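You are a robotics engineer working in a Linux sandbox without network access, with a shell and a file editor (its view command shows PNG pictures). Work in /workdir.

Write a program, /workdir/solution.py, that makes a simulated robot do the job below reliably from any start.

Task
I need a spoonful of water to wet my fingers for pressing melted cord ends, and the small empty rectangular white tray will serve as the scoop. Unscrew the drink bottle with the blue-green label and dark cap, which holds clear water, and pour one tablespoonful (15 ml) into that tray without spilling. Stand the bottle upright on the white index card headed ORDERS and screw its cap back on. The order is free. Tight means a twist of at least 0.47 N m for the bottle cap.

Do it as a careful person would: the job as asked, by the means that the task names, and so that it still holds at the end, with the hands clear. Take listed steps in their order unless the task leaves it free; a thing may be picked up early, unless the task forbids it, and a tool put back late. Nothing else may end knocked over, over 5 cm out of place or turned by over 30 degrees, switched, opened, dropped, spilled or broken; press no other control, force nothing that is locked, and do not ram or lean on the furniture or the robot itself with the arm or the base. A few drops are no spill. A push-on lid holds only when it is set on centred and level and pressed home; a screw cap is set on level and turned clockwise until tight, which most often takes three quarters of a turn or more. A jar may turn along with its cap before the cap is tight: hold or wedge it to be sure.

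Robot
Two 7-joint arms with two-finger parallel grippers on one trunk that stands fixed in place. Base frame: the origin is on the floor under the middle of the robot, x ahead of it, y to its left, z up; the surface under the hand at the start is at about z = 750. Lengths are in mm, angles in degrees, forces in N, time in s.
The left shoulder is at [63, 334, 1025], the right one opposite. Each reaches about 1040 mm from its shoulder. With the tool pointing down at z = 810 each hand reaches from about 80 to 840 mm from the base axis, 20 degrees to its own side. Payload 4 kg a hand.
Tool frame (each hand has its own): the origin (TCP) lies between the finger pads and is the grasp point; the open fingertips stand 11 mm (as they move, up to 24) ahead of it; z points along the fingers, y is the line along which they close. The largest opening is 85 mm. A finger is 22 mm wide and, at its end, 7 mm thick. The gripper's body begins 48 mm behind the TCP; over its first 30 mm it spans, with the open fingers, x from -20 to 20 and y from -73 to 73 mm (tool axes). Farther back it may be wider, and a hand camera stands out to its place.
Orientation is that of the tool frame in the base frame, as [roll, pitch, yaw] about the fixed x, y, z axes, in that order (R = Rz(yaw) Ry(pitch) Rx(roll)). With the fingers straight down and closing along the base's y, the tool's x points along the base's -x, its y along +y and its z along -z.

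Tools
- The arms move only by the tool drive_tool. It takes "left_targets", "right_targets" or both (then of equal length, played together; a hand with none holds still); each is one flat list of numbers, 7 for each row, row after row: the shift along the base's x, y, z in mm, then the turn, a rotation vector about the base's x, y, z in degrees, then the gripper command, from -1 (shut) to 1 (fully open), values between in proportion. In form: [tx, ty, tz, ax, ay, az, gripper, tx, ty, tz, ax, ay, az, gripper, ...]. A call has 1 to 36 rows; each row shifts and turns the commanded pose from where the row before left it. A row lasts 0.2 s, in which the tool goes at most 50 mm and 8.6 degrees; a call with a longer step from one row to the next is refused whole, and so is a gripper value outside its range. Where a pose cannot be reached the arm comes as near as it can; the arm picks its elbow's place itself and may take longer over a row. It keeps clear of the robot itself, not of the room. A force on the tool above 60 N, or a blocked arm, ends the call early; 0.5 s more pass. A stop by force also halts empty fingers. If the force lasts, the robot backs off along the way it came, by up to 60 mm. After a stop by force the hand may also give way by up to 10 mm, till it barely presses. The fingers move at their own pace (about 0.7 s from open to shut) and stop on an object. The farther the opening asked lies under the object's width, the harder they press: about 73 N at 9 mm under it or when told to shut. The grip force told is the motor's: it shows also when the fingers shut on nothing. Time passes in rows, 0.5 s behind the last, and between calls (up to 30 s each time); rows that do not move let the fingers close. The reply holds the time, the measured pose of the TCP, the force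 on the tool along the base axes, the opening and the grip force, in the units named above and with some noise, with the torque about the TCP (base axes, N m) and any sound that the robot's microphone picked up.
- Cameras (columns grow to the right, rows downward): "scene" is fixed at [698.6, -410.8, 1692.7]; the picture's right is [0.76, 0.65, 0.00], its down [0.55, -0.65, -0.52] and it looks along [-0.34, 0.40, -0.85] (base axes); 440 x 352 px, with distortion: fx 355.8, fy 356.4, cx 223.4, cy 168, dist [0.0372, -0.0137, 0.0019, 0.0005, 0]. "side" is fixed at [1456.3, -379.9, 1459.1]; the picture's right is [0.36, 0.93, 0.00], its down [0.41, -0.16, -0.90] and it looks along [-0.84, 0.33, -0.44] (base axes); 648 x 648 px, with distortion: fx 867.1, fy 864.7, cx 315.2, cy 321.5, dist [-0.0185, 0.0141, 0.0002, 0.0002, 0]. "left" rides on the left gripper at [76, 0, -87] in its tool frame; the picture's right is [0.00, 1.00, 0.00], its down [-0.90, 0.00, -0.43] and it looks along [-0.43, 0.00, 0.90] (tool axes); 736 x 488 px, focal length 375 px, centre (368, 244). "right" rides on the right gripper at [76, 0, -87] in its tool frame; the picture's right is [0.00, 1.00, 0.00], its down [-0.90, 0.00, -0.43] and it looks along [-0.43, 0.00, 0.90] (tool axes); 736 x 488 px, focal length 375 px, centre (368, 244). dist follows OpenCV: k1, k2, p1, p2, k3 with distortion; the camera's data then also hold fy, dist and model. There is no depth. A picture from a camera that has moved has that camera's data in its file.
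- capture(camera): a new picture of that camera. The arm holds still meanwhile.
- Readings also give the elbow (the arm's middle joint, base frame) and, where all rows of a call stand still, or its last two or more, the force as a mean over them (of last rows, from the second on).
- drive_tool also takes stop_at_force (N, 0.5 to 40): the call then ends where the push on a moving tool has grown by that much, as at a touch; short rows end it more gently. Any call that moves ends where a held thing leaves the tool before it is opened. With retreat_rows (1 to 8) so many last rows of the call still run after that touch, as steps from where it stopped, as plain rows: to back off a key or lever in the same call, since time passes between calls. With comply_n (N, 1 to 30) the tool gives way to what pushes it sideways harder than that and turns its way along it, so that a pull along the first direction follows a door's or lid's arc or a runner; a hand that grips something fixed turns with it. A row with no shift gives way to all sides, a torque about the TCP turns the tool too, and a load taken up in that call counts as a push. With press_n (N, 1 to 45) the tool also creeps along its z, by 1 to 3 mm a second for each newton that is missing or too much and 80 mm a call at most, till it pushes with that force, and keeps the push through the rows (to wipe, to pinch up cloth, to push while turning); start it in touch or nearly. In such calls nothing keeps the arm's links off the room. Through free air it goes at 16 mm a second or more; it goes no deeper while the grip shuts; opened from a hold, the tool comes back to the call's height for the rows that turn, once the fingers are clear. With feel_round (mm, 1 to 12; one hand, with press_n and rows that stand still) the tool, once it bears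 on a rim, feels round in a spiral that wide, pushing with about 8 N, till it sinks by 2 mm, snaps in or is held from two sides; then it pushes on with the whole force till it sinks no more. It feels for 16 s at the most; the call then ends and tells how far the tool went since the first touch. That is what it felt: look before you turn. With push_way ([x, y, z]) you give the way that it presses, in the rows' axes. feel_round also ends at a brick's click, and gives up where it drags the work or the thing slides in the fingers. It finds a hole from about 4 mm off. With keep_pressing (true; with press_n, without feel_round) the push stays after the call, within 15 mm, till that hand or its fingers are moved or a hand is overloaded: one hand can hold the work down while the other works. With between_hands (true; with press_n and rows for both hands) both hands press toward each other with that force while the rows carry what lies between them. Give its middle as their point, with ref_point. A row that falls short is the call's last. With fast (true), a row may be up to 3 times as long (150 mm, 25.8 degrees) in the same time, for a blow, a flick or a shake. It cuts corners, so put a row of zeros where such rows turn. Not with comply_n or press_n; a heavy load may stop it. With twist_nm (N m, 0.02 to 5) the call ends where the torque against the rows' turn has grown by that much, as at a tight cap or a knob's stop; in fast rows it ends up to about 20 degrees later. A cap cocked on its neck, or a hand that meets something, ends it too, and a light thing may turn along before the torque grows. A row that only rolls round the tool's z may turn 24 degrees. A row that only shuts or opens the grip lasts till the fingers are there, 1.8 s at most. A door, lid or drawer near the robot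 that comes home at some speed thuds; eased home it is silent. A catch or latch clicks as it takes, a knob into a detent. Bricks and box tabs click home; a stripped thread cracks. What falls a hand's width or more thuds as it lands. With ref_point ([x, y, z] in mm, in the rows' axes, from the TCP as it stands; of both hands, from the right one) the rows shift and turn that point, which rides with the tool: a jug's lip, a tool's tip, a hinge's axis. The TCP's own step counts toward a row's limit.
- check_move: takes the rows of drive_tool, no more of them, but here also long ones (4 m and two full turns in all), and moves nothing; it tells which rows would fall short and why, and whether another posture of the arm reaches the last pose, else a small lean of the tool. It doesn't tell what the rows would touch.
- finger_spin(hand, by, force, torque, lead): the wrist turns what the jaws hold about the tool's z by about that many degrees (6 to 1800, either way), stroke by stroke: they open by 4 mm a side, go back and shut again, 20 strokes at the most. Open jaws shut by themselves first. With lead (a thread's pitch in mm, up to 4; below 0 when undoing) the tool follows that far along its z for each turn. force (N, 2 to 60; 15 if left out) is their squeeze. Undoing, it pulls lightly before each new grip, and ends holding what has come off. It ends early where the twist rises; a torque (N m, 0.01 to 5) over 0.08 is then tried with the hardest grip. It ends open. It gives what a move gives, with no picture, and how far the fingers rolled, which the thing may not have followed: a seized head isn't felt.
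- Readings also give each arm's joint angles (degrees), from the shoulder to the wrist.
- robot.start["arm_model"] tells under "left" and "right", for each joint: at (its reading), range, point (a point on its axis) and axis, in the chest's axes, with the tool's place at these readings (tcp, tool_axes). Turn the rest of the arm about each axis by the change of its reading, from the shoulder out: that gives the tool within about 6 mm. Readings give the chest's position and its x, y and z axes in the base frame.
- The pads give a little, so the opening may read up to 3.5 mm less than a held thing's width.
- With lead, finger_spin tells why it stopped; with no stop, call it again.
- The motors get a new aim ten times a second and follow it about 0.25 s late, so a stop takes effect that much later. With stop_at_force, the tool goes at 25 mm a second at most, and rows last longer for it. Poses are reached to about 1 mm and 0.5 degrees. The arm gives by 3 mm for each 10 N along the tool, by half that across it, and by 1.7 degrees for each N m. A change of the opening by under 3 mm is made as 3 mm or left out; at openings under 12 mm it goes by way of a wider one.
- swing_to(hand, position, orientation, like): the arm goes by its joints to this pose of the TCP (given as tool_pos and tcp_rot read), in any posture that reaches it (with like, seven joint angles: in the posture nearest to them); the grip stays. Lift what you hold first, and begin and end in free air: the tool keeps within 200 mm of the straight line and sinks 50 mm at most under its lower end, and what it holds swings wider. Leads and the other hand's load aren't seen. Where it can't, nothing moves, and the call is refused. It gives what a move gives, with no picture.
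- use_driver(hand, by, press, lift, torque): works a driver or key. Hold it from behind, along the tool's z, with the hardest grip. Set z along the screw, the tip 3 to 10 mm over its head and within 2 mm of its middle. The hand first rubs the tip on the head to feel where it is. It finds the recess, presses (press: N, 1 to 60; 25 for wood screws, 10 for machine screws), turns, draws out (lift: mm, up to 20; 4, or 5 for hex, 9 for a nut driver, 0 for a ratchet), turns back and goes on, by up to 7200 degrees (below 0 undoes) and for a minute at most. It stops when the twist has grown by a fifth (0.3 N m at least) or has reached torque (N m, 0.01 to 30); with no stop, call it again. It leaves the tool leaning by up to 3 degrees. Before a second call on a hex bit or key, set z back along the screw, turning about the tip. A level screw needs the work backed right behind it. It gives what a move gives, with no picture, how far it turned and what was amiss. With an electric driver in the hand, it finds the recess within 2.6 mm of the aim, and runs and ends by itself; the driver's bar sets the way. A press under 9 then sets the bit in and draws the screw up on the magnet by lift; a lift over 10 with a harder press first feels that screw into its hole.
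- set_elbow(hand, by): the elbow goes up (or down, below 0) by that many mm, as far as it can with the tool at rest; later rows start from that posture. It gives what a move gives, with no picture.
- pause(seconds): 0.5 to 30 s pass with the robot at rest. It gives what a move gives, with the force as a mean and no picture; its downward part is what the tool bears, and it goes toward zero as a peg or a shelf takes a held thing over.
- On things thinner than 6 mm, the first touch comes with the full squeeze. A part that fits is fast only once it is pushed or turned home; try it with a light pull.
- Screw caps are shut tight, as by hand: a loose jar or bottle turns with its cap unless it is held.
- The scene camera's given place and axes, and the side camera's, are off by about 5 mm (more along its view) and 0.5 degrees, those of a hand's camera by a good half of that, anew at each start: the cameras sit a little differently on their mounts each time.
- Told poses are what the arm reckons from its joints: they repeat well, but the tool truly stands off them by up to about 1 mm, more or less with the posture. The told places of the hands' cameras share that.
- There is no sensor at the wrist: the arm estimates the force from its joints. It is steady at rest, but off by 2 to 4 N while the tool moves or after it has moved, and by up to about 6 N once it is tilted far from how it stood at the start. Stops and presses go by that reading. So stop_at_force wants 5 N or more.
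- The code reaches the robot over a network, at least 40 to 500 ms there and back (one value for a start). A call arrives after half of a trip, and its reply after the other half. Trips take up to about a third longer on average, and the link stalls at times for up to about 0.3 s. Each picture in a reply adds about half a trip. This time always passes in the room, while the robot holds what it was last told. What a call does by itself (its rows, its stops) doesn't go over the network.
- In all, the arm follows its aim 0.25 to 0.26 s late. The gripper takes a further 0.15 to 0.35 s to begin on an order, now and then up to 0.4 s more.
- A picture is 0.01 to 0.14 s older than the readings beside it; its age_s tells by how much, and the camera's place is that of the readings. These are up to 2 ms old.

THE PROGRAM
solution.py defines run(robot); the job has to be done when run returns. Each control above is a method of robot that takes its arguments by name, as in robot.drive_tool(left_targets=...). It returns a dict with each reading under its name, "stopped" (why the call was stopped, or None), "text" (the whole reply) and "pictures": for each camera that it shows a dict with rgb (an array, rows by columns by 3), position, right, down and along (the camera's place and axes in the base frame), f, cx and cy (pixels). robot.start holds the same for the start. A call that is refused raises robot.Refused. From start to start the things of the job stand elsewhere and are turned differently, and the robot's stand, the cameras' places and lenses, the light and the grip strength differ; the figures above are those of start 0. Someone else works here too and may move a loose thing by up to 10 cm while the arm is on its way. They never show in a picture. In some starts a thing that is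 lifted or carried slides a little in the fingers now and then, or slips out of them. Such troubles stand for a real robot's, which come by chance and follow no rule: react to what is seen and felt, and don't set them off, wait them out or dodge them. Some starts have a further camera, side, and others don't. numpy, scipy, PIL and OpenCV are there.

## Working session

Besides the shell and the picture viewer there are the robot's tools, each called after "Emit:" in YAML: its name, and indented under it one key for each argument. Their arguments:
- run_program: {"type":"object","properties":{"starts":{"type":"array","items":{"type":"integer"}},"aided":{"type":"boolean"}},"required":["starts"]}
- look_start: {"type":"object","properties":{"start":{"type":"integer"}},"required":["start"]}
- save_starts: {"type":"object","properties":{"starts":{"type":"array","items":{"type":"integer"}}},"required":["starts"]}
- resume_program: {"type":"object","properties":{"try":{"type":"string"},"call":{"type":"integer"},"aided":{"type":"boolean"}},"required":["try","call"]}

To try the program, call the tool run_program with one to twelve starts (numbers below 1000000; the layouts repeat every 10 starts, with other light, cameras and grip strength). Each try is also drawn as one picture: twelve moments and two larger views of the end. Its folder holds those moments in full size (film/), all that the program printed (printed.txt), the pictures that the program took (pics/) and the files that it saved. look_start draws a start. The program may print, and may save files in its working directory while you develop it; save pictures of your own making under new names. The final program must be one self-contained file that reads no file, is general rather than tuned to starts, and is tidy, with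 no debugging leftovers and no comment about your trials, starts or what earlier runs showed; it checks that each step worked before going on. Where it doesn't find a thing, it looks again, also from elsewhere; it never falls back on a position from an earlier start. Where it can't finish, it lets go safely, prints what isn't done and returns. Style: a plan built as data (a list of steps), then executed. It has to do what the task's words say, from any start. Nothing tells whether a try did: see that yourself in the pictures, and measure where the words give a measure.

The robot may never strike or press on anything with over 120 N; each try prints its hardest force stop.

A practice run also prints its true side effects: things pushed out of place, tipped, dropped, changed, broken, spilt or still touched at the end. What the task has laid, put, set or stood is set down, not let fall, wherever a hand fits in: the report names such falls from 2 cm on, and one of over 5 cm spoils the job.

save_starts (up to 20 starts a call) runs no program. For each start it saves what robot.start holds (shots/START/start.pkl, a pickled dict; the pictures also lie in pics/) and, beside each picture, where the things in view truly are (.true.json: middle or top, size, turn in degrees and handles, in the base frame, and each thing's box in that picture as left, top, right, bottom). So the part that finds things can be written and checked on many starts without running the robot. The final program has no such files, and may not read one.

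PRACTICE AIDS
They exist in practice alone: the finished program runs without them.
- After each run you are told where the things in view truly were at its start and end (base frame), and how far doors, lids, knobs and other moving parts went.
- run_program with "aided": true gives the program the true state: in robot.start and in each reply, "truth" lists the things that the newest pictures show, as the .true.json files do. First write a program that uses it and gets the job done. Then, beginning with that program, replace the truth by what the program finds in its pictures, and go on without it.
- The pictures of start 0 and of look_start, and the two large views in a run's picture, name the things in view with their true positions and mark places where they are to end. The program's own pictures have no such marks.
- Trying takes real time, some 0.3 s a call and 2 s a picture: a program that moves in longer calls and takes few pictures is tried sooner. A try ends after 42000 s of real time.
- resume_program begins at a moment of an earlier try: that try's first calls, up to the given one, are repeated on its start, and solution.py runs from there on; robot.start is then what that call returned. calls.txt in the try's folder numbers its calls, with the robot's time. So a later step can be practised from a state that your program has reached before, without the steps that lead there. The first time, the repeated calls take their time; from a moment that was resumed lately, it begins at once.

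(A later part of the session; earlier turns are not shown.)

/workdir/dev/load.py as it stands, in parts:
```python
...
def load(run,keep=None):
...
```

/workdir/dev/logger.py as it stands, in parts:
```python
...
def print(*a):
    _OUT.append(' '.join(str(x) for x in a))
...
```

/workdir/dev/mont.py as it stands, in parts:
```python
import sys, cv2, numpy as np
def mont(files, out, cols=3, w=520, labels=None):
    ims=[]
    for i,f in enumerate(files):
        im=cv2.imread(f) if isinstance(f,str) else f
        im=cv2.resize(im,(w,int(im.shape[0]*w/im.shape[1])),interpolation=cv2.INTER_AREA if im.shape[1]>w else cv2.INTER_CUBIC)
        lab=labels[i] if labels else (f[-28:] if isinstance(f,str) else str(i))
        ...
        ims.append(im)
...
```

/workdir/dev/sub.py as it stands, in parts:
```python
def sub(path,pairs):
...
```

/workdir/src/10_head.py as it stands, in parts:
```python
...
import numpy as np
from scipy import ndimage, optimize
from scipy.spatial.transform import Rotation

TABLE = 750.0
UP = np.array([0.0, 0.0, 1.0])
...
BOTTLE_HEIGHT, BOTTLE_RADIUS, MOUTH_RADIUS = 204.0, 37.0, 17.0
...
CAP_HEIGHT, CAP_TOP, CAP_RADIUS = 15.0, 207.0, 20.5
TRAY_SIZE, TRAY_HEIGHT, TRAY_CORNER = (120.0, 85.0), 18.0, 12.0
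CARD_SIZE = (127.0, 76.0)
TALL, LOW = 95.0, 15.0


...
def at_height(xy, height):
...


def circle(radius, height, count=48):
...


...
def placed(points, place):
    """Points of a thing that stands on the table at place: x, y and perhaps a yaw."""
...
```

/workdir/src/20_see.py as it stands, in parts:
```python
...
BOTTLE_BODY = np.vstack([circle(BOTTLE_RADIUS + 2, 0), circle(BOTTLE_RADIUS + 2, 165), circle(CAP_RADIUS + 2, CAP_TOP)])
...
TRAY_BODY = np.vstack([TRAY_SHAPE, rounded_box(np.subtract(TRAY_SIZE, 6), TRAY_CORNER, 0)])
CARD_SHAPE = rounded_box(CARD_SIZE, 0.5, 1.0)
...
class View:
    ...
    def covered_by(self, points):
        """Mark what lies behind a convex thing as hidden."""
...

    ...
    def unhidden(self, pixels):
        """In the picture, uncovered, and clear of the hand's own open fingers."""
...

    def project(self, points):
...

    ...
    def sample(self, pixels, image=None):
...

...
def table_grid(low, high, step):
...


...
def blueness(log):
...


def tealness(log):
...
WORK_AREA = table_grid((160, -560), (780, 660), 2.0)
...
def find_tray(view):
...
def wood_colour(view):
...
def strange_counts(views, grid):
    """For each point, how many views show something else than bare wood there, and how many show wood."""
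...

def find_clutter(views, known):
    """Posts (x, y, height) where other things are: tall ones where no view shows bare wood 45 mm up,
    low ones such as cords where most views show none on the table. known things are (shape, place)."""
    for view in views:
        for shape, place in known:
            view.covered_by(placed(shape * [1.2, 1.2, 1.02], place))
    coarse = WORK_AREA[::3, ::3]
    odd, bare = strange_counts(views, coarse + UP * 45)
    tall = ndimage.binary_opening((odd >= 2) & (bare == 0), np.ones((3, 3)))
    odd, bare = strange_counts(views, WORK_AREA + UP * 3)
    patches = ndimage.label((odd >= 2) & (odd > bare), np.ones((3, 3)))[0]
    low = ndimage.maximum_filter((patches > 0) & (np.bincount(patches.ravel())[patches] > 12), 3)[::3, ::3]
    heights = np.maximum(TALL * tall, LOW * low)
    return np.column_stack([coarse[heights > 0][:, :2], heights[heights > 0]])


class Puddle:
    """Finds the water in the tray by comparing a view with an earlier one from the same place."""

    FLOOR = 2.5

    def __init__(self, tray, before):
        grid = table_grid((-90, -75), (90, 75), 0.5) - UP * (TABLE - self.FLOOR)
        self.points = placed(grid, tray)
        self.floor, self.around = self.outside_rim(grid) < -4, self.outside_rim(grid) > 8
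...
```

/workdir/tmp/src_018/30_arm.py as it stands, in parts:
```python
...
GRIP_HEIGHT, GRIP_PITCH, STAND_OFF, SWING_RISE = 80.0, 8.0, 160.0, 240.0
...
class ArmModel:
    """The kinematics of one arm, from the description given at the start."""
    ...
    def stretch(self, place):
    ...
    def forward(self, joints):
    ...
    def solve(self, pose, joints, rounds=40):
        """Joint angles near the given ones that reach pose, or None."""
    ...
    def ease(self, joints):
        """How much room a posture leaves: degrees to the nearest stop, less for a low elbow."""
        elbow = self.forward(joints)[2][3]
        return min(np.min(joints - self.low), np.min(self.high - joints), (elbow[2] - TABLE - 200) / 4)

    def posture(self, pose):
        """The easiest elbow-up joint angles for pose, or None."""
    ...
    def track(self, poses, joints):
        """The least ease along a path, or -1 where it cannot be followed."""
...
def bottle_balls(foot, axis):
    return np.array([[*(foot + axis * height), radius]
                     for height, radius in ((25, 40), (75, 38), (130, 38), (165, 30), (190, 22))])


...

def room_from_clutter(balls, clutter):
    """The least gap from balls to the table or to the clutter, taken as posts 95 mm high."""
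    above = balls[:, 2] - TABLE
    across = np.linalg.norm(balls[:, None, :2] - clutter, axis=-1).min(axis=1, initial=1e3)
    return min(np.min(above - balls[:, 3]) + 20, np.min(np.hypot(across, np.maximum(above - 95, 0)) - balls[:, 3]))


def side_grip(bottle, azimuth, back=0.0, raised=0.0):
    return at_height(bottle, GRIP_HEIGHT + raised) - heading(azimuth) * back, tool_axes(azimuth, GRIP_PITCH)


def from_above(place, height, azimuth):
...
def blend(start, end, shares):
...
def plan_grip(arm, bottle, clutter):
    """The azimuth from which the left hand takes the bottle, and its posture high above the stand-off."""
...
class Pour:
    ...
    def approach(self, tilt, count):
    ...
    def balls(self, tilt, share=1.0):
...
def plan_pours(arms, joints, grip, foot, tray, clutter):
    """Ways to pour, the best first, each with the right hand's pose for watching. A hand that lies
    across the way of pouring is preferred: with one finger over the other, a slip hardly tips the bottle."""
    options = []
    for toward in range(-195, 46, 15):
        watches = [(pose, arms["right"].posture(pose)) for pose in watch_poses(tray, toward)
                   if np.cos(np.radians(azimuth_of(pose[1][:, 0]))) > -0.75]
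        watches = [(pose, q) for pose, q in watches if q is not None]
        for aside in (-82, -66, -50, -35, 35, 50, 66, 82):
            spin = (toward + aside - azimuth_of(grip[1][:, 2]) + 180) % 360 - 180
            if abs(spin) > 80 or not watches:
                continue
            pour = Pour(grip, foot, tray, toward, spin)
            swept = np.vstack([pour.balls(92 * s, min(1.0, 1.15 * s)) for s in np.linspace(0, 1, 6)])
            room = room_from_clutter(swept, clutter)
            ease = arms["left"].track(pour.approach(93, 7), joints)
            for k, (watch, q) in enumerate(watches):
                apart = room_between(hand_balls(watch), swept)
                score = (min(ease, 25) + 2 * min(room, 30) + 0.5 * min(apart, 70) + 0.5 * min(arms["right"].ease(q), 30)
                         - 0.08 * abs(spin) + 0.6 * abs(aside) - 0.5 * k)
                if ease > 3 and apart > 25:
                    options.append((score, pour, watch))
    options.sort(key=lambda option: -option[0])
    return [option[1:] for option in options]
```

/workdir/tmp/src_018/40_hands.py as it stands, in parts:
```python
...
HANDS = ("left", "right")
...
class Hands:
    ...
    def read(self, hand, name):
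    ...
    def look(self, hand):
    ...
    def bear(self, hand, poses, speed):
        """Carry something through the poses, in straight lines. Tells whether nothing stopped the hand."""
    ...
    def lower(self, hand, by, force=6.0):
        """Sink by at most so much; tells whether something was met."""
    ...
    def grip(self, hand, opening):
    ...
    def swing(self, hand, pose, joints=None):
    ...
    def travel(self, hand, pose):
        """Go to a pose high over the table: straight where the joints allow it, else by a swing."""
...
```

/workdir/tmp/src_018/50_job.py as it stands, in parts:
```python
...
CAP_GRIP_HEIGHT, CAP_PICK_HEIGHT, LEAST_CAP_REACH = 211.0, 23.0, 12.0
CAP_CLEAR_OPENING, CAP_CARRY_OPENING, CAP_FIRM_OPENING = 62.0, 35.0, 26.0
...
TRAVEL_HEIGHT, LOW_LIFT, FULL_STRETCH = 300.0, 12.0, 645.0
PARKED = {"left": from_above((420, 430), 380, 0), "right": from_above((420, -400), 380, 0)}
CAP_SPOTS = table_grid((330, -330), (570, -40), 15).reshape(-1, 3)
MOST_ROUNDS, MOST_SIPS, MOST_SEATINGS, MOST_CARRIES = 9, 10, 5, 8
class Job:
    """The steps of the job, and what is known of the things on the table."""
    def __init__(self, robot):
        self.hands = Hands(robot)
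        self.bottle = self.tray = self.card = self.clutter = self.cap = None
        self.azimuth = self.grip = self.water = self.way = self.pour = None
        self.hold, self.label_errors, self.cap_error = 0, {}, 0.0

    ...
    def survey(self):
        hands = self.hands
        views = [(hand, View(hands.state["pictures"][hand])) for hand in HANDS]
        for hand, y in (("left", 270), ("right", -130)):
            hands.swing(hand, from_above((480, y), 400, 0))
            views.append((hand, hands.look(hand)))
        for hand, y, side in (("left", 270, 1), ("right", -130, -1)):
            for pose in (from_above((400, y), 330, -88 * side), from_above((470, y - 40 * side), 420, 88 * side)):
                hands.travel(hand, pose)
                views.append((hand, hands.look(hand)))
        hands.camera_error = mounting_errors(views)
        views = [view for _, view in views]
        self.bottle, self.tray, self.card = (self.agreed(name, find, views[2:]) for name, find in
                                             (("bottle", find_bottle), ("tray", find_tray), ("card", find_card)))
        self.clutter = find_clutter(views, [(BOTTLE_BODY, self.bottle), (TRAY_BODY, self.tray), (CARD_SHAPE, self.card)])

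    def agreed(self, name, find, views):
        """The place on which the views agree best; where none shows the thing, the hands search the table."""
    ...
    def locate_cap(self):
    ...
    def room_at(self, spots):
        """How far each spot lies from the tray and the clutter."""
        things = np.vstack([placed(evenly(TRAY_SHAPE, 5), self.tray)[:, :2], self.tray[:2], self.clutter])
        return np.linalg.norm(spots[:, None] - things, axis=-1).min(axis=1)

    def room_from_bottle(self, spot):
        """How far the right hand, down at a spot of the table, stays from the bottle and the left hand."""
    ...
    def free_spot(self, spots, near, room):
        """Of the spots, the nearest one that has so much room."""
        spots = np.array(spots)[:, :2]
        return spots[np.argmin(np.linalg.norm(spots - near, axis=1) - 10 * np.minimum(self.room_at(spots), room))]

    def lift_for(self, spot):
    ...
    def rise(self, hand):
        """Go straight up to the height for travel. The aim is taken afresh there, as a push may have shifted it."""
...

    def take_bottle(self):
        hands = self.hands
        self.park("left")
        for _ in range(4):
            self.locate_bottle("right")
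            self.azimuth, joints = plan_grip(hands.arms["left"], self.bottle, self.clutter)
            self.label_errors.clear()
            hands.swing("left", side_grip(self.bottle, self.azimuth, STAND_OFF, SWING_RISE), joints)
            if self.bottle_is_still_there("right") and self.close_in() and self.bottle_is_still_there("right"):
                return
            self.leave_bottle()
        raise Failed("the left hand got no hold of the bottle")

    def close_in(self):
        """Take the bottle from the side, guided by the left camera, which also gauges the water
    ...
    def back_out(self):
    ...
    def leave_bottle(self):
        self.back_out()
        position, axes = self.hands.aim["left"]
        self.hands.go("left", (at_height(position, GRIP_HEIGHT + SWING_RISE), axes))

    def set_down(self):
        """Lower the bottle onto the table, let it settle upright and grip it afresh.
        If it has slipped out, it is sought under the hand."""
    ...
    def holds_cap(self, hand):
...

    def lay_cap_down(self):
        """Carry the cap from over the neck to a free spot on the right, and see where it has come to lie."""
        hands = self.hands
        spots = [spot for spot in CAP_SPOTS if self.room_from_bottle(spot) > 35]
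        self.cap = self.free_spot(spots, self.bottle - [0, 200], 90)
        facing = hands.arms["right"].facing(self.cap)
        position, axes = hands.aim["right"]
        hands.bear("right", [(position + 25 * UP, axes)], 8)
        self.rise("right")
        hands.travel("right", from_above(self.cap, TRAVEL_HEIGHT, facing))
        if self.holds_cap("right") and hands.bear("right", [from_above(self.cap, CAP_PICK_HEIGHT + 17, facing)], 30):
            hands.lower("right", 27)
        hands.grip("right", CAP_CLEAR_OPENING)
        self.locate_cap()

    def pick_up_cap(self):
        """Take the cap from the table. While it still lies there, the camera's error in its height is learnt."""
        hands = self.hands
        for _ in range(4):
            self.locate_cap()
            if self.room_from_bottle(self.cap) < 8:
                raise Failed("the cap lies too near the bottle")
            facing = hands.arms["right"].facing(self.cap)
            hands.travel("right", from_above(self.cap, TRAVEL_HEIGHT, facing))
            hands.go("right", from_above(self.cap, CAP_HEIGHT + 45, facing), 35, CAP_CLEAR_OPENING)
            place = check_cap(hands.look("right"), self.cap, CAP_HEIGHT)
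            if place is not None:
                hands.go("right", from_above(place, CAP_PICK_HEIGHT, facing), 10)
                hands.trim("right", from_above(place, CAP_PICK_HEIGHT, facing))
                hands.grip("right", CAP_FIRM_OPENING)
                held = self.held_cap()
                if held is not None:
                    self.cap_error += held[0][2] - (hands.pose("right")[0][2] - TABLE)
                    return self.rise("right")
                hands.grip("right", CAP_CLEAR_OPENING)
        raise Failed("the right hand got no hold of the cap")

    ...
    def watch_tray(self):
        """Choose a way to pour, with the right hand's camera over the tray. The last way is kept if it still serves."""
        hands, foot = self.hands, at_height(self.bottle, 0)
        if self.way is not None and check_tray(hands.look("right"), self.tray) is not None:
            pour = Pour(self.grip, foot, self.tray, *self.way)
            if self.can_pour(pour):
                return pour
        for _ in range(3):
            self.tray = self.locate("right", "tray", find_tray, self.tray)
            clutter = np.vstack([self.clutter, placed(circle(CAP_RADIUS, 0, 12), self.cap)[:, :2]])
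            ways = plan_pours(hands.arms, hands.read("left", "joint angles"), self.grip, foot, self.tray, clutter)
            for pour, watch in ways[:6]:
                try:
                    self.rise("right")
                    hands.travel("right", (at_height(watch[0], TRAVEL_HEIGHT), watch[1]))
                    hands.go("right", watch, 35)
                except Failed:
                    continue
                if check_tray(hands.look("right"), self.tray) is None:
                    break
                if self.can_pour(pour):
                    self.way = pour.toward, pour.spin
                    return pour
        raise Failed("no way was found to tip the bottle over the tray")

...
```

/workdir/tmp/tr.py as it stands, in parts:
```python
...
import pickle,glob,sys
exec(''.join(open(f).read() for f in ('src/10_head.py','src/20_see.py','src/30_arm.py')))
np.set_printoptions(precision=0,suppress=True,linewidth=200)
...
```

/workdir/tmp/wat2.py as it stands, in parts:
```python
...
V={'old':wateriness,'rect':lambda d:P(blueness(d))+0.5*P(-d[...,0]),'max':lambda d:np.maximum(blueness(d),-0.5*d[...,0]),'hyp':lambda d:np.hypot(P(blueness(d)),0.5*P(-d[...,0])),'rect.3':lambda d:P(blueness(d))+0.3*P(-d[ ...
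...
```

View /workdir/tmp/x.png

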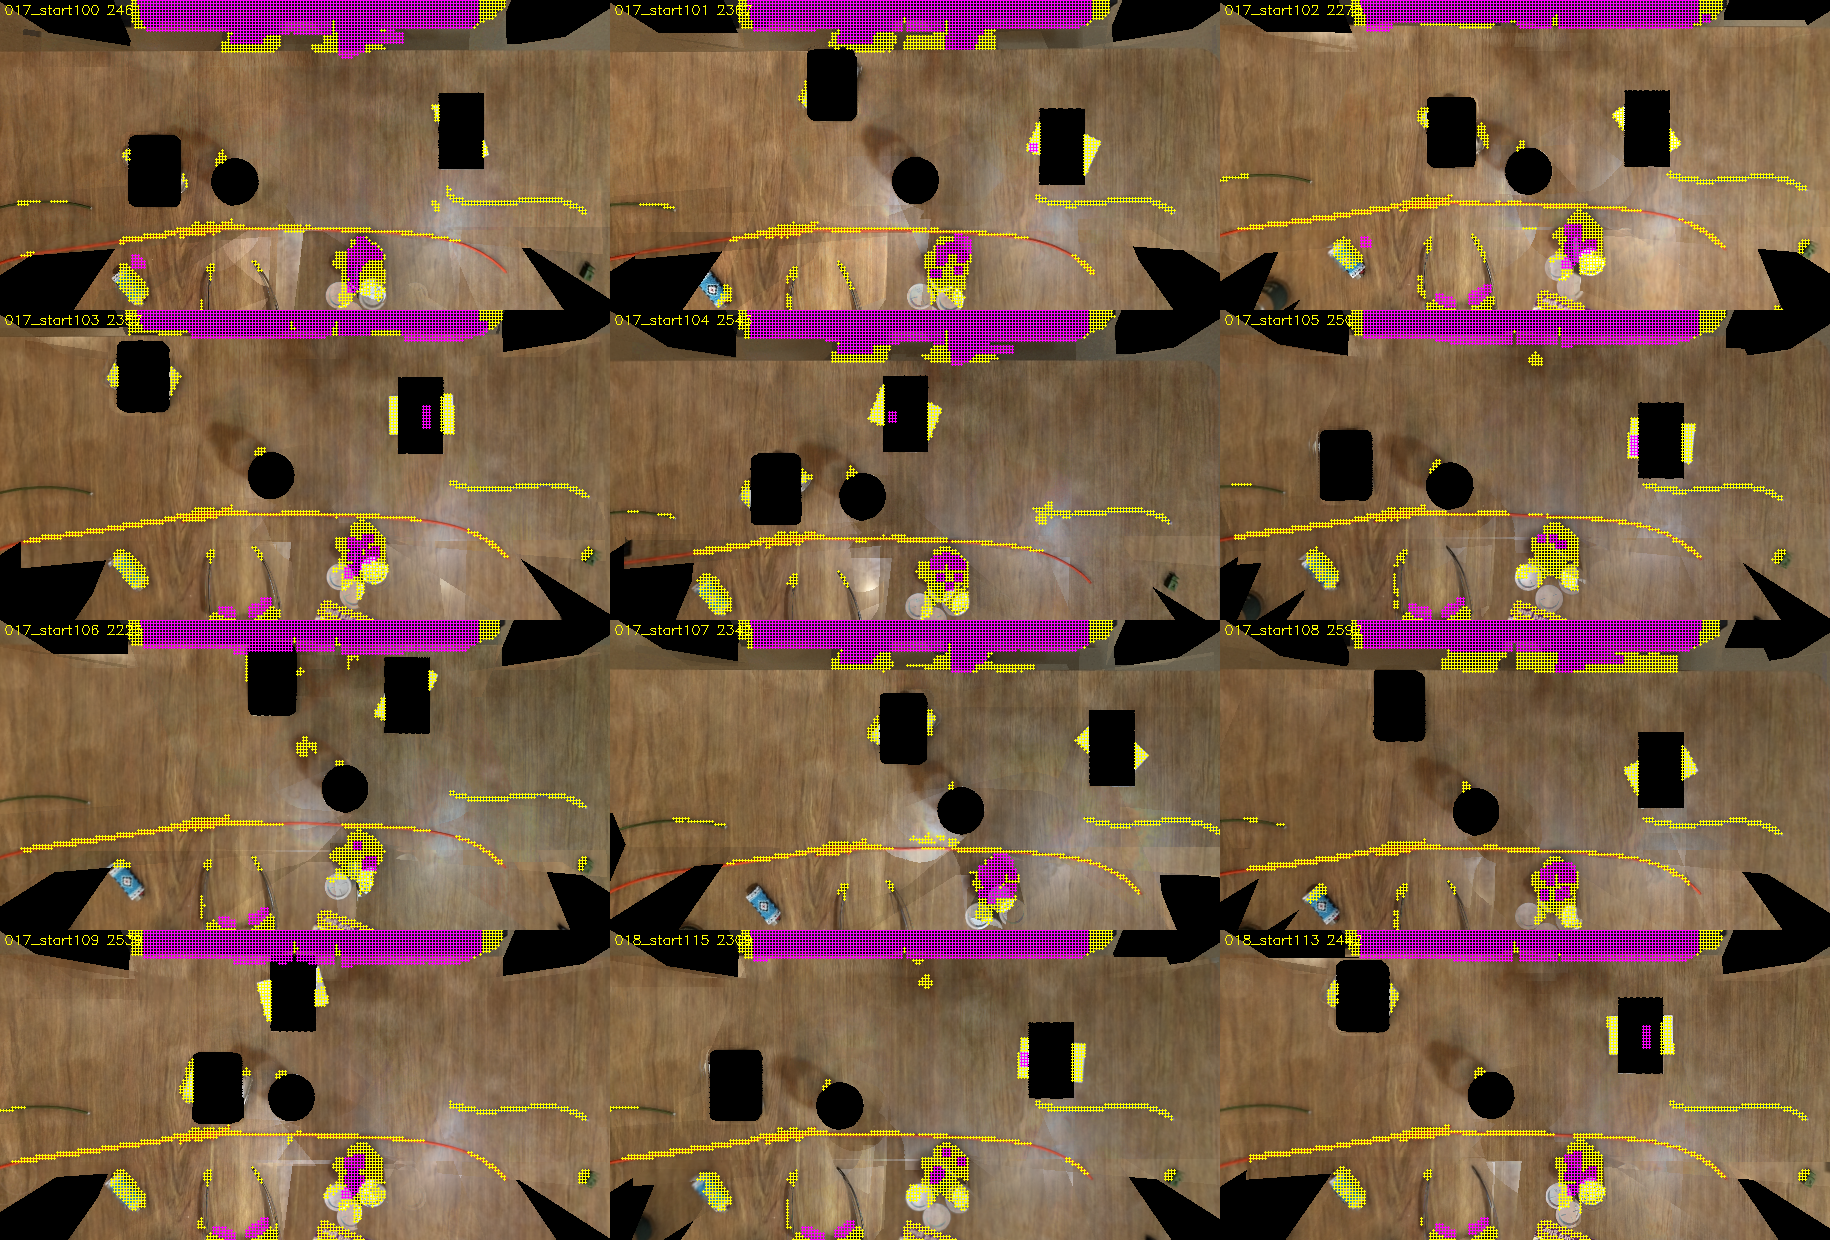

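```bash
cd /workdir; python3 - <<'E'
import sys; sys.path.insert(0,'dev')
from sub import sub
sub('src/10_head.py',[("CARD_SIZE = (127.0, 76.0)\nTALL, LOW = 95.0, 15.0\n","CARD_SIZE = (127.0, 76.0)\nCLUTTER_HEIGHT = 95.0\n")])
sub('src/20_see.py',[
(("def find_clutter(views, known):","class Puddle:"),'''def find_clutter(views, known):
    """The spots where other things stand (no view shows wood there, 45 mm up), and those where flat things
    such as cords lie (most views show no wood there). The known things, as (shape, place), are left out."""
    for view in views:
        for shape, place in known:
            view.covered_by(placed(shape * [1.2, 1.2, 1.02], place))
    coarse = WORK_AREA[::3, ::3]
    odd, bare = strange_counts(views, coarse + UP * 45)
    standing = ndimage.binary_opening((odd >= 2) & (bare == 0), np.ones((3, 3)))
    odd, bare = strange_counts(views, WORK_AREA + UP * 3)
    patches = ndimage.label((odd >= 2) & (odd > bare), np.ones((3, 3)))[0]
    flat = ndimage.maximum_filter((patches > 0) & (np.bincount(patches.ravel())[patches] > 12), 3)[::3, ::3]
    return coarse[standing][:, :2], coarse[flat & ~standing][:, :2]


'''),
])
sub('src/30_arm.py',[
('''        """How much room a posture leaves: degrees to the nearest stop, less for a low elbow."""
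        elbow = self.forward(joints)[2][3]
        return min(np.min(joints - self.low), np.min(self.high - joints), (elbow[2] - TABLE - 200) / 4)
''','''        """How much room a posture leaves: degrees to the nearest stop, less for a low elbow or a straight wrist."""
        elbow = self.forward(joints)[2][3]
        return min(np.min(joints - self.low), np.min(self.high - joints),
                   (elbow[2] - TABLE - 200) / 4, 2 * (abs(joints[5]) - 8))
'''),
("((25, 40), (75, 38), (130, 38), (165, 30), (190, 22))","((38, 39), (80, 38), (130, 38), (165, 30), (190, 22))"),
(("def room_from_clutter(balls, clutter):","def side_grip("),'''def posts(spots, height):
    return np.column_stack([spots[:, :2], np.full(len(spots), height)])


def room_from_clutter(balls, clutter):
    """The least gap from balls to the clutter, given as posts, or to the table, which may be nearer."""
    above, radii = balls[:, 2:3] - TABLE, balls[:, 3:]
    gaps = np.hypot(spatial.distance.cdist(balls[:, :2], clutter[:, :2]), np.maximum(above - clutter[:, 2], 0)) - radii
    return min(np.min(above - radii) + 20, gaps.min(initial=np.inf))


'''),
])
sub('src/10_head.py',[("from scipy import ndimage, optimize\n","from scipy import ndimage, optimize, spatial\n")])
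sub('src/50_job.py',[
("CAP_SPOTS = table_grid((330, -330), (570, -40), 15).reshape(-1, 3)","CAP_SPOTS = table_grid((330, -450), (570, -40), 15).reshape(-1, 3)"),
("""        self.bottle = self.tray = self.card = self.clutter = self.cap = None
        self.azimuth = self.grip = self.water""","""        self.bottle = self.tray = self.card = self.cap = self.clutter = self.litter = None
        self.azimuth = self.posture = self.grip = self.water"""),
("""        self.clutter = find_clutter(views, [(BOTTLE_BODY, self.bottle), (TRAY_BODY, self.tray), (CARD_SHAPE, self.card)])
""","""        known = [(BOTTLE_BODY, self.bottle), (TRAY_BODY, self.tray), (CARD_SHAPE, self.card)]
        self.clutter, self.litter = find_clutter(views, known)
"""),
("""        return np.linalg.norm(spots[:, None] - things, axis=-1).min(axis=1)
""","""        return spatial.distance.cdist(spots, things).min(axis=1)
"""),
('''        """Of the spots, the nearest one that has so much room."""
        spots = np.array(spots)[:, :2]
        return spots[np.argmin(np.linalg.norm(spots - near, axis=1) - 10 * np.minimum(self.room_at(spots), room))]
''','''        """Of the spots, the nearest one that has so much room; flat things may lie somewhat nearer."""
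        spots = np.array(spots)[:, :2]
        rooms = np.minimum(self.room_at(spots), 25 + spatial.distance.cdist(spots, self.litter).min(axis=1, initial=room))
        return spots[np.argmin(np.linalg.norm(spots - near, axis=1) - 10 * np.minimum(rooms, room))]
'''),
("""            self.azimuth, joints = plan_grip(hands.arms["left"], self.bottle, self.clutter)
            self.label_errors.clear()
            hands.swing("left", side_grip(self.bottle, self.azimuth, STAND_OFF, SWING_RISE), joints)
""","""            self.azimuth, self.posture = plan_grip(hands.arms["left"], self.bottle, posts(self.clutter, CLUTTER_HEIGHT))
            self.label_errors.clear()
            self.swing_behind_bottle()
"""),
("""    def take_bottle(self):
""","""    def swing_behind_bottle(self):
        self.hands.swing("left", side_grip(self.bottle, self.azimuth, STAND_OFF, SWING_RISE), self.posture)

    def take_bottle(self):
"""),
("""        If it has slipped out, it is sought under the hand.\"\"\"""","""        If it has slipped out, it is sought under the hand. An arm that has got into an awkward posture is swung back.\"\"\""""),
("""            self.back_out()
            if self.close_in():
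""","""            self.back_out()
            if hands.arms["left"].ease(hands.read("left", "joint angles")) < 10:
                self.leave_bottle()
                self.swing_behind_bottle()
            if self.close_in():
"""),
(("    def lay_cap_down(self):","    def pick_up_cap(self):"),'''    def lay_cap_down(self):
        """Carry the cap from over the neck to a spot on the right that is still free, and see where it has come to lie."""
        hands = self.hands
        spots = [spot for spot in CAP_SPOTS if self.room_from_bottle(spot) > 35]
        position, axes = hands.aim["right"]
        hands.bear("right", [(position + 25 * UP, axes)], 8)
        self.rise("right")
        for _ in range(3):
            self.cap = self.free_spot(spots, self.bottle - [0, 200], 90)
            facing = hands.arms["right"].facing(self.cap)
            hands.travel("right", from_above(self.cap, TRAVEL_HEIGHT, facing))
            tray = find_tray(hands.look("right"))
            if tray is None or np.linalg.norm(tray[:2] - self.tray[:2]) < 10:
                break
            self.tray = tray
        if self.holds_cap("right") and hands.bear("right", [from_above(self.cap, CAP_PICK_HEIGHT + 17, facing)], 30):
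            hands.lower("right", 27)
        hands.grip("right", CAP_CLEAR_OPENING)
        self.locate_cap()

'''),
("""            clutter = np.vstack([self.clutter, placed(circle(CAP_RADIUS, 0, 12), self.cap)[:, :2]])
""","""            clutter = np.vstack([posts(self.clutter, CLUTTER_HEIGHT), posts(self.litter, 0),
                                 posts(placed(circle(CAP_RADIUS, 0, 12), self.cap), CAP_HEIGHT)])
"""),
])
E
cat > dev/tplan3.py <<'E'
# whole planning chain from logged survey pictures
import sys,types,time
exec(open('dev/load.py').read()); exec(open('src/50_job.py').read())
np.set_printoptions(precision=0,suppress=True,linewidth=220)
d0=pickle.load(open('shots/0/start.pkl','rb')); arms={h:ArmModel(d0['arm_model'][h],np.array(d0['chest position'])) for h in HANDS}
for run in sys.argv[1:]:
    L=load(run); V=[p['v'] for p in L[:8]]; J=Job.__new__(Job)
    J.bottle,J.tray,J.card=(J.agreed(n,f,V[2:]) for n,f in (('b',find_bottle),('t',find_tray),('c',find_card)))
    J.clutter,J.litter=find_clutter(V,[(BOTTLE_BODY,J.bottle),(TRAY_BODY,J.tray),(CARD_SHAPE,J.card)])
    az,q=plan_grip(arms['left'],J.bottle,posts(J.clutter,CLUTTER_HEIGHT))
    if any(a.stretch(J.bottle)>FULL_STRETCH for a in arms.values()):
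        J.bottle=J.free_spot([s for s in table_grid((380,-120),(560,130),10).reshape(-1,3) if all(a.stretch(s)<FULL_STRETCH-25 for a in arms.values())],J.bottle,BOTTLE_RADIUS+35)
    B=J.bottle; g=side_grip(B,az); qg=q
    for P in blend(side_grip(B,az,STAND_OFF,SWING_RISE),side_grip(B,az,STAND_OFF),[.3,.6,1])+[side_grip(B,az,80),g]: qg=arms['left'].solve(P,qg)
    J.hands=types.SimpleNamespace(arms=arms,pose=lambda h:g)
    cap=J.free_spot([p for p in CAP_SPOTS if J.room_from_bottle(p)>35],B-[0,200],90)
    cl=np.vstack([posts(J.clutter,CLUTTER_HEIGHT),posts(J.litter,0),posts(placed(circle(CAP_RADIUS,0,12),cap),CAP_HEIGHT)])
    t0=time.time(); o=plan_pours(arms,qg,g,at_height(B,0),J.tray,cl); out=[]
    for p,w in o[:1]:
        sw=np.vstack([p.balls(92*s,min(1,1.15*s)) for s in np.linspace(0,1,6)])
        out.append('toward %d aside %d spin %d room %.0f ease %.0f watch %s'%(p.toward,(az+p.spin-p.toward+180)%360-180,p.spin,room_from_clutter(sw,cl),arms['left'].track(p.approach(93,14),qg),w[0]))
    print(run[-3:],'B',B,'az',az,'e%.0f'%arms['left'].ease(qg),'T',J.tray,'cap',cap,'room %.0f %.0f lit %.0f'%(J.room_from_bottle(cap),J.room_at(cap[None])[0],np.linalg.norm(J.litter-cap,axis=1).min()),'ease %.0f'%arms['right'].ease(arms['right'].posture(from_above(cap,25,arms['right'].facing(cap)))),out,len(o),'%.1fs'%(time.time()-t0))
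E
python3 dev/tplan3.py 017_start10{0,1,2,3,4,5,6,7,8,9} 018_start11{0,1,2,3,4,5,6,7}
```

```text
100 B [521. -89.] az -80 e40 T [ 500. -245.   27.] cap [ 510. -390.] room 196 92 lit 64 ease 41 ['toward 0 aside -82 spin -2 room 30 ease 38 watch [ 604. -310.  888.]'] 212 1.1s
101 B [520.  51.] az -80 e37 T [ 333. -116.  159.] cap [ 525. -150.] room 100 132 lit 79 ease 51 ['toward -165 aside 82 spin -3 room 30 ease 20 watch [215. -80. 888.]'] 165 1.1s
102 B [501.  56.] az -80 e34 T [423. -96.  31.] cap [ 495. -210.] room 163 93 lit 69 ease 41 ['toward -30 aside -82 spin -32 room 30 ease 32 watch [ 480. -204.  888.]'] 190 1.1s
103 B [491. -18.] az -90 e40 T [ 297. -268.   64.] cap [ 495. -225.] room 104 138 lit 75 ease 40 ['toward -180 aside 82 spin -8 room 23 ease 35 watch [ 193. -203.  888.]'] 133 1.3s
104 B [532. -56.] az -80 e40 T [ 516. -225.  137.] cap [ 450. -345.] room 197 90 lit 151 ease 29 ['toward 0 aside -82 spin -2 room 30 ease 38 watch [ 620. -291.  888.]'] 208 1.0s
105 B [ 511. -102.] az -90 e48 T [ 469. -304.   13.] cap [ 510. -435.] room 229 94 lit 65 ease 43 ['toward -15 aside -82 spin -7 room 30 ease 45 watch [ 578. -361.  888.]'] 218 1.0s
106 B [495. 128.] az -80 e35 T [280. -18.   4.] cap [495. -60.] room 85 153 lit 67 ease 54 ['toward -195 aside 82 spin -33 room 13 ease 25 watch [171.  38. 888.]'] 107 1.0s
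107 B [530.  70.] az -80 e39 T [377.  26. 139.] cap [ 525. -135.] room 105 158 lit 80 ease 52 ['toward -195 aside 82 spin -33 room 30 ease 37 watch [268.  83. 888.]'] 121 1.1s
108 B [541. -49.] az -80 e42 T [ 332. -197.    6.] cap [ 540. -255.] room 102 148 lit 71 ease 48 ['toward -180 aside 82 spin -18 room 30 ease 37 watch [ 228. -131.  888.]'] 211 1.0s
109 B [495.  21.] az -80 e29 T [ 475. -125.   72.] cap [ 495. -285.] room 201 93 lit 85 ease 38 ['toward -15 aside -82 spin -17 room 30 ease 29 watch [ 559. -215.  888.]'] 207 1.1s
110 B [523. -91.] az -80 e40 T [ 500. -247.   27.] cap [ 540. -375.] room 180 90 lit 105 ease 47 ['toward 0 aside -82 spin -2 room 30 ease 38 watch [ 604. -312.  888.]'] 208 1.0s
111 B [521.  49.] az -80 e36 T [ 333. -116.  159.] cap [ 525. -150.] room 98 132 lit 79 ease 51 ['toward -75 aside -50 spin -45 room 29 ease 22 watch [ 381. -229.  888.]'] 165 1.1s
112 B [501.  56.] az -80 e34 T [423. -97.  31.] cap [ 495. -210.] room 163 92 lit 71 ease 41 ['toward -45 aside -66 spin -31 room 38 ease 32 watch [ 489. -200.  888.]'] 191 1.1s
113 B [489. -19.] az -90 e39 T [ 293. -269.   64.] cap [ 495. -225.] room 103 142 lit 73 ease 40 ['toward -180 aside 82 spin -8 room 23 ease 34 watch [ 189. -204.  888.]'] 133 1.3s
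114 B [531. -56.] az -80 e40 T [ 515. -225.  137.] cap [ 465. -360.] room 207 91 lit 161 ease 32 ['toward 0 aside -82 spin -2 room 30 ease 38 watch [ 619. -290.  888.]'] 211 1.0s
115 B [ 512. -101.] az -90 e48 T [ 471. -304.   13.] cap [ 510. -435.] room 230 94 lit 71 ease 43 ['toward -15 aside -82 spin -7 room 30 ease 45 watch [ 580. -360.  888.]'] 219 1.1s
116 B [496. 128.] az -80 e35 T [282. -16.   3.] cap [495. -60.] room 84 152 lit 67 ease 54 ['toward -195 aside 82 spin -33 room 13 ease 26 watch [173.  41. 888.]'] 106 1.1s
117 B [530.  70.] az -80 e39 T [377.  27. 139.] cap [ 525. -135.] room 105 157 lit 80 ease 52 ['toward -195 aside 82 spin -33 room 30 ease 37 watch [268.  83. 888.]'] 121 1.3s
```

```bash
cd /workdir; sed -i 's/ + 0.6 \* abs(aside) - 0.5 \* k)/ + abs(aside) - 0.5 * k)/' src/30_arm.py; python3 - <<'E'
s=open('dev/tplan3.py').read().replace("for p,w in o[:1]:","for p,w in [x for i,x in enumerate(o) if all(x[0] is not y[0] for y in o[:i])][:int(os.environ.get('N',1))]:").replace("watch %s'%","watch %s\\n'%").replace(",out,len(o)",",'\\n',*out,len(o)")
open('dev/tplan3.py','w').write(s)
E
N=4 python3 dev/tplan3.py 017_start10{1,2,3,6,9} 018_start11{1,2,3}
```

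```text
101 B [520.  51.] az -80 e37 T [ 333. -116.  159.] cap [ 525. -150.] room 100 132 lit 79 ease 51 
 toward -165 aside 82 spin -3 room 30 ease 20 watch [215. -80. 888.]
 toward -180 aside 82 spin -18 room 19 ease 26 watch [229. -51. 888.]
 toward -165 aside 66 spin -19 room 39 ease 17 watch [215. -80. 888.]
 toward -195 aside 82 spin -33 room 17 ease 23 watch [224. -60. 888.]
 165 1.4s
102 B [501.  56.] az -80 e34 T [423. -96.  31.] cap [ 495. -210.] room 163 93 lit 69 ease 41 
 toward -30 aside -82 spin -32 room 30 ease 32 watch [ 480. -204.  888.]
 toward -45 aside -66 spin -31 room 38 ease 32 watch [ 489. -199.  888.]
 toward -30 aside -66 spin -16 room 30 ease 30 watch [ 480. -204.  888.]
 toward -165 aside 82 spin -3 room 21 ease 28 watch [ 301. -111.  888.]
 190 1.4s
103 B [491. -18.] az -90 e40 T [ 297. -268.   64.] cap [ 495. -225.] room 104 138 lit 75 ease 40 
 toward -180 aside 82 spin -8 room 23 ease 35 watch [ 193. -203.  888.]
 toward -195 aside 82 spin -23 room 20 ease 16 watch [ 188. -212.  888.]
 toward -135 aside 50 spin 5 room 26 ease 20 watch [ 231. -371.  888.]
 toward -180 aside 66 spin -24 room 20 ease 19 watch [ 193. -203.  888.]
 133 1.6s
106 B [495. 128.] az -80 e35 T [280. -18.   4.] cap [495. -60.] room 85 153 lit 67 ease 54 
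 toward -195 aside 82 spin -33 room 13 ease 25 watch [171.  38. 888.]
 toward -180 aside 82 spin -18 room 12 ease 21 watch [160.   8. 888.]
 toward -105 aside -50 spin -75 room 38 ease 15 watch [ 265. -140.  888.]
 toward -165 aside 82 spin -3 room 11 ease 8 watch [163.  18. 888.]
 107 1.3s
109 B [495.  21.] az -80 e29 T [ 475. -125.   72.] cap [ 495. -285.] room 201 93 lit 85 ease 38 
 toward -15 aside -82 spin -17 room 30 ease 29 watch [ 559. -215.  888.]
 toward 0 aside -82 spin -2 room 30 ease 17 watch [ 579. -191.  888.]
 toward -15 aside -66 spin -1 room 39 ease 29 watch [ 559. -215.  888.]
 toward -30 aside -66 spin -16 room 39 ease 29 watch [ 566. -208.  888.]
 207 1.3s
111 B [521.  49.] az -80 e36 T [ 333. -116.  159.] cap [ 525. -150.] room 98 132 lit 79 ease 51 
 toward -180 aside 82 spin -18 room 18 ease 26 watch [229. -50. 888.]
 toward -195 aside 82 spin -33 room 17 ease 23 watch [224. -60. 888.]
 toward -75 aside -66 spin -61 room 29 ease 12 watch [ 381. -229.  888.]
 toward -165 aside 82 spin -3 room 14 ease 20 watch [216. -80. 888.]
 165 1.3s
112 B [501.  56.] az -80 e34 T [423. -97.  31.] cap [ 495. -210.] room 163 92 lit 71 ease 41 
 toward -45 aside -66 spin -31 room 38 ease 32 watch [ 489. -200.  888.]
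 toward -60 aside -66 spin -46 room 33 ease 15 watch [ 461. -214.  888.]
 toward -165 aside 82 spin -3 room 17 ease 28 watch [ 301. -112.  888.]
 toward -45 aside -50 spin -15 room 38 ease 30 watch [ 489. -200.  888.]
 191 1.3s
113 B [489. -19.] az -90 e39 T [ 293. -269.   64.] cap [ 495. -225.] room 103 142 lit 73 ease 40 
 toward -180 aside 82 spin -8 room 23 ease 34 watch [ 189. -204.  888.]
 toward -195 aside 82 spin -23 room 22 ease 16 watch [ 184. -213.  888.]
 toward -180 aside 66 spin -24 room 21 ease 19 watch [ 189. -204.  888.]
 toward -135 aside 50 spin 5 room 25 ease 20 watch [ 227. -373.  888.]
 133 1.6s
```

```bash
cd /workdir; cat > tmp/lit.py <<'E'
import sys
exec(open('dev/load.py').read())
ims=[];labs=[]
for run in sys.argv[1:]:
    L=load(run,keep=lambda p:p['tag'] in('start','survey')); V=[p['v'] for p in L[:8]]
    K=[next(x for x in map(f,V[2:]) if x is not None) for f in (find_bottle,find_tray,find_card)]
    tall,flat=find_clutter(V,list(zip((BOTTLE_BODY,TRAY_BODY,CARD_SHAPE),K)))
    G=WORK_AREA; U=np.array([v.unhidden(v.project(G)) for v in V]); A=np.array([v.sample(v.project(G),v.rgb) for v in V]); A[~U]=np.nan
    im=np.nan_to_num(np.nanmedian(A,axis=0))[...,::-1].astype(np.uint8).copy()
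    C=np.array([v.sample(v.project(G+UP*3))-wood_colour(v) for v in V]); C[~U]=np.nan; M=np.nanmedian(C,axis=0)
    im[M.mean(-1)<-0.55]=(255,255,0); im[blueness(M)<-0.45]=(0,0,255); im[blueness(M)>0.45]=(255,0,0); im[tealness(M)>0.4]=(0,255,0)
    for x,y in flat: im[int((x-160)/2),int((y+560)/2)]=(255,255,255)
    ims.append(im); labs.append(run)
mont(ims,'tmp/x.png',3,610,labs)
E
python3 tmp/lit.py 017_start10{1,2,6,7} 018_start11{1,2,6,7,0} 2>&1 | grep -v -i -e warn -e nanmed
```

```text
(no output)
```

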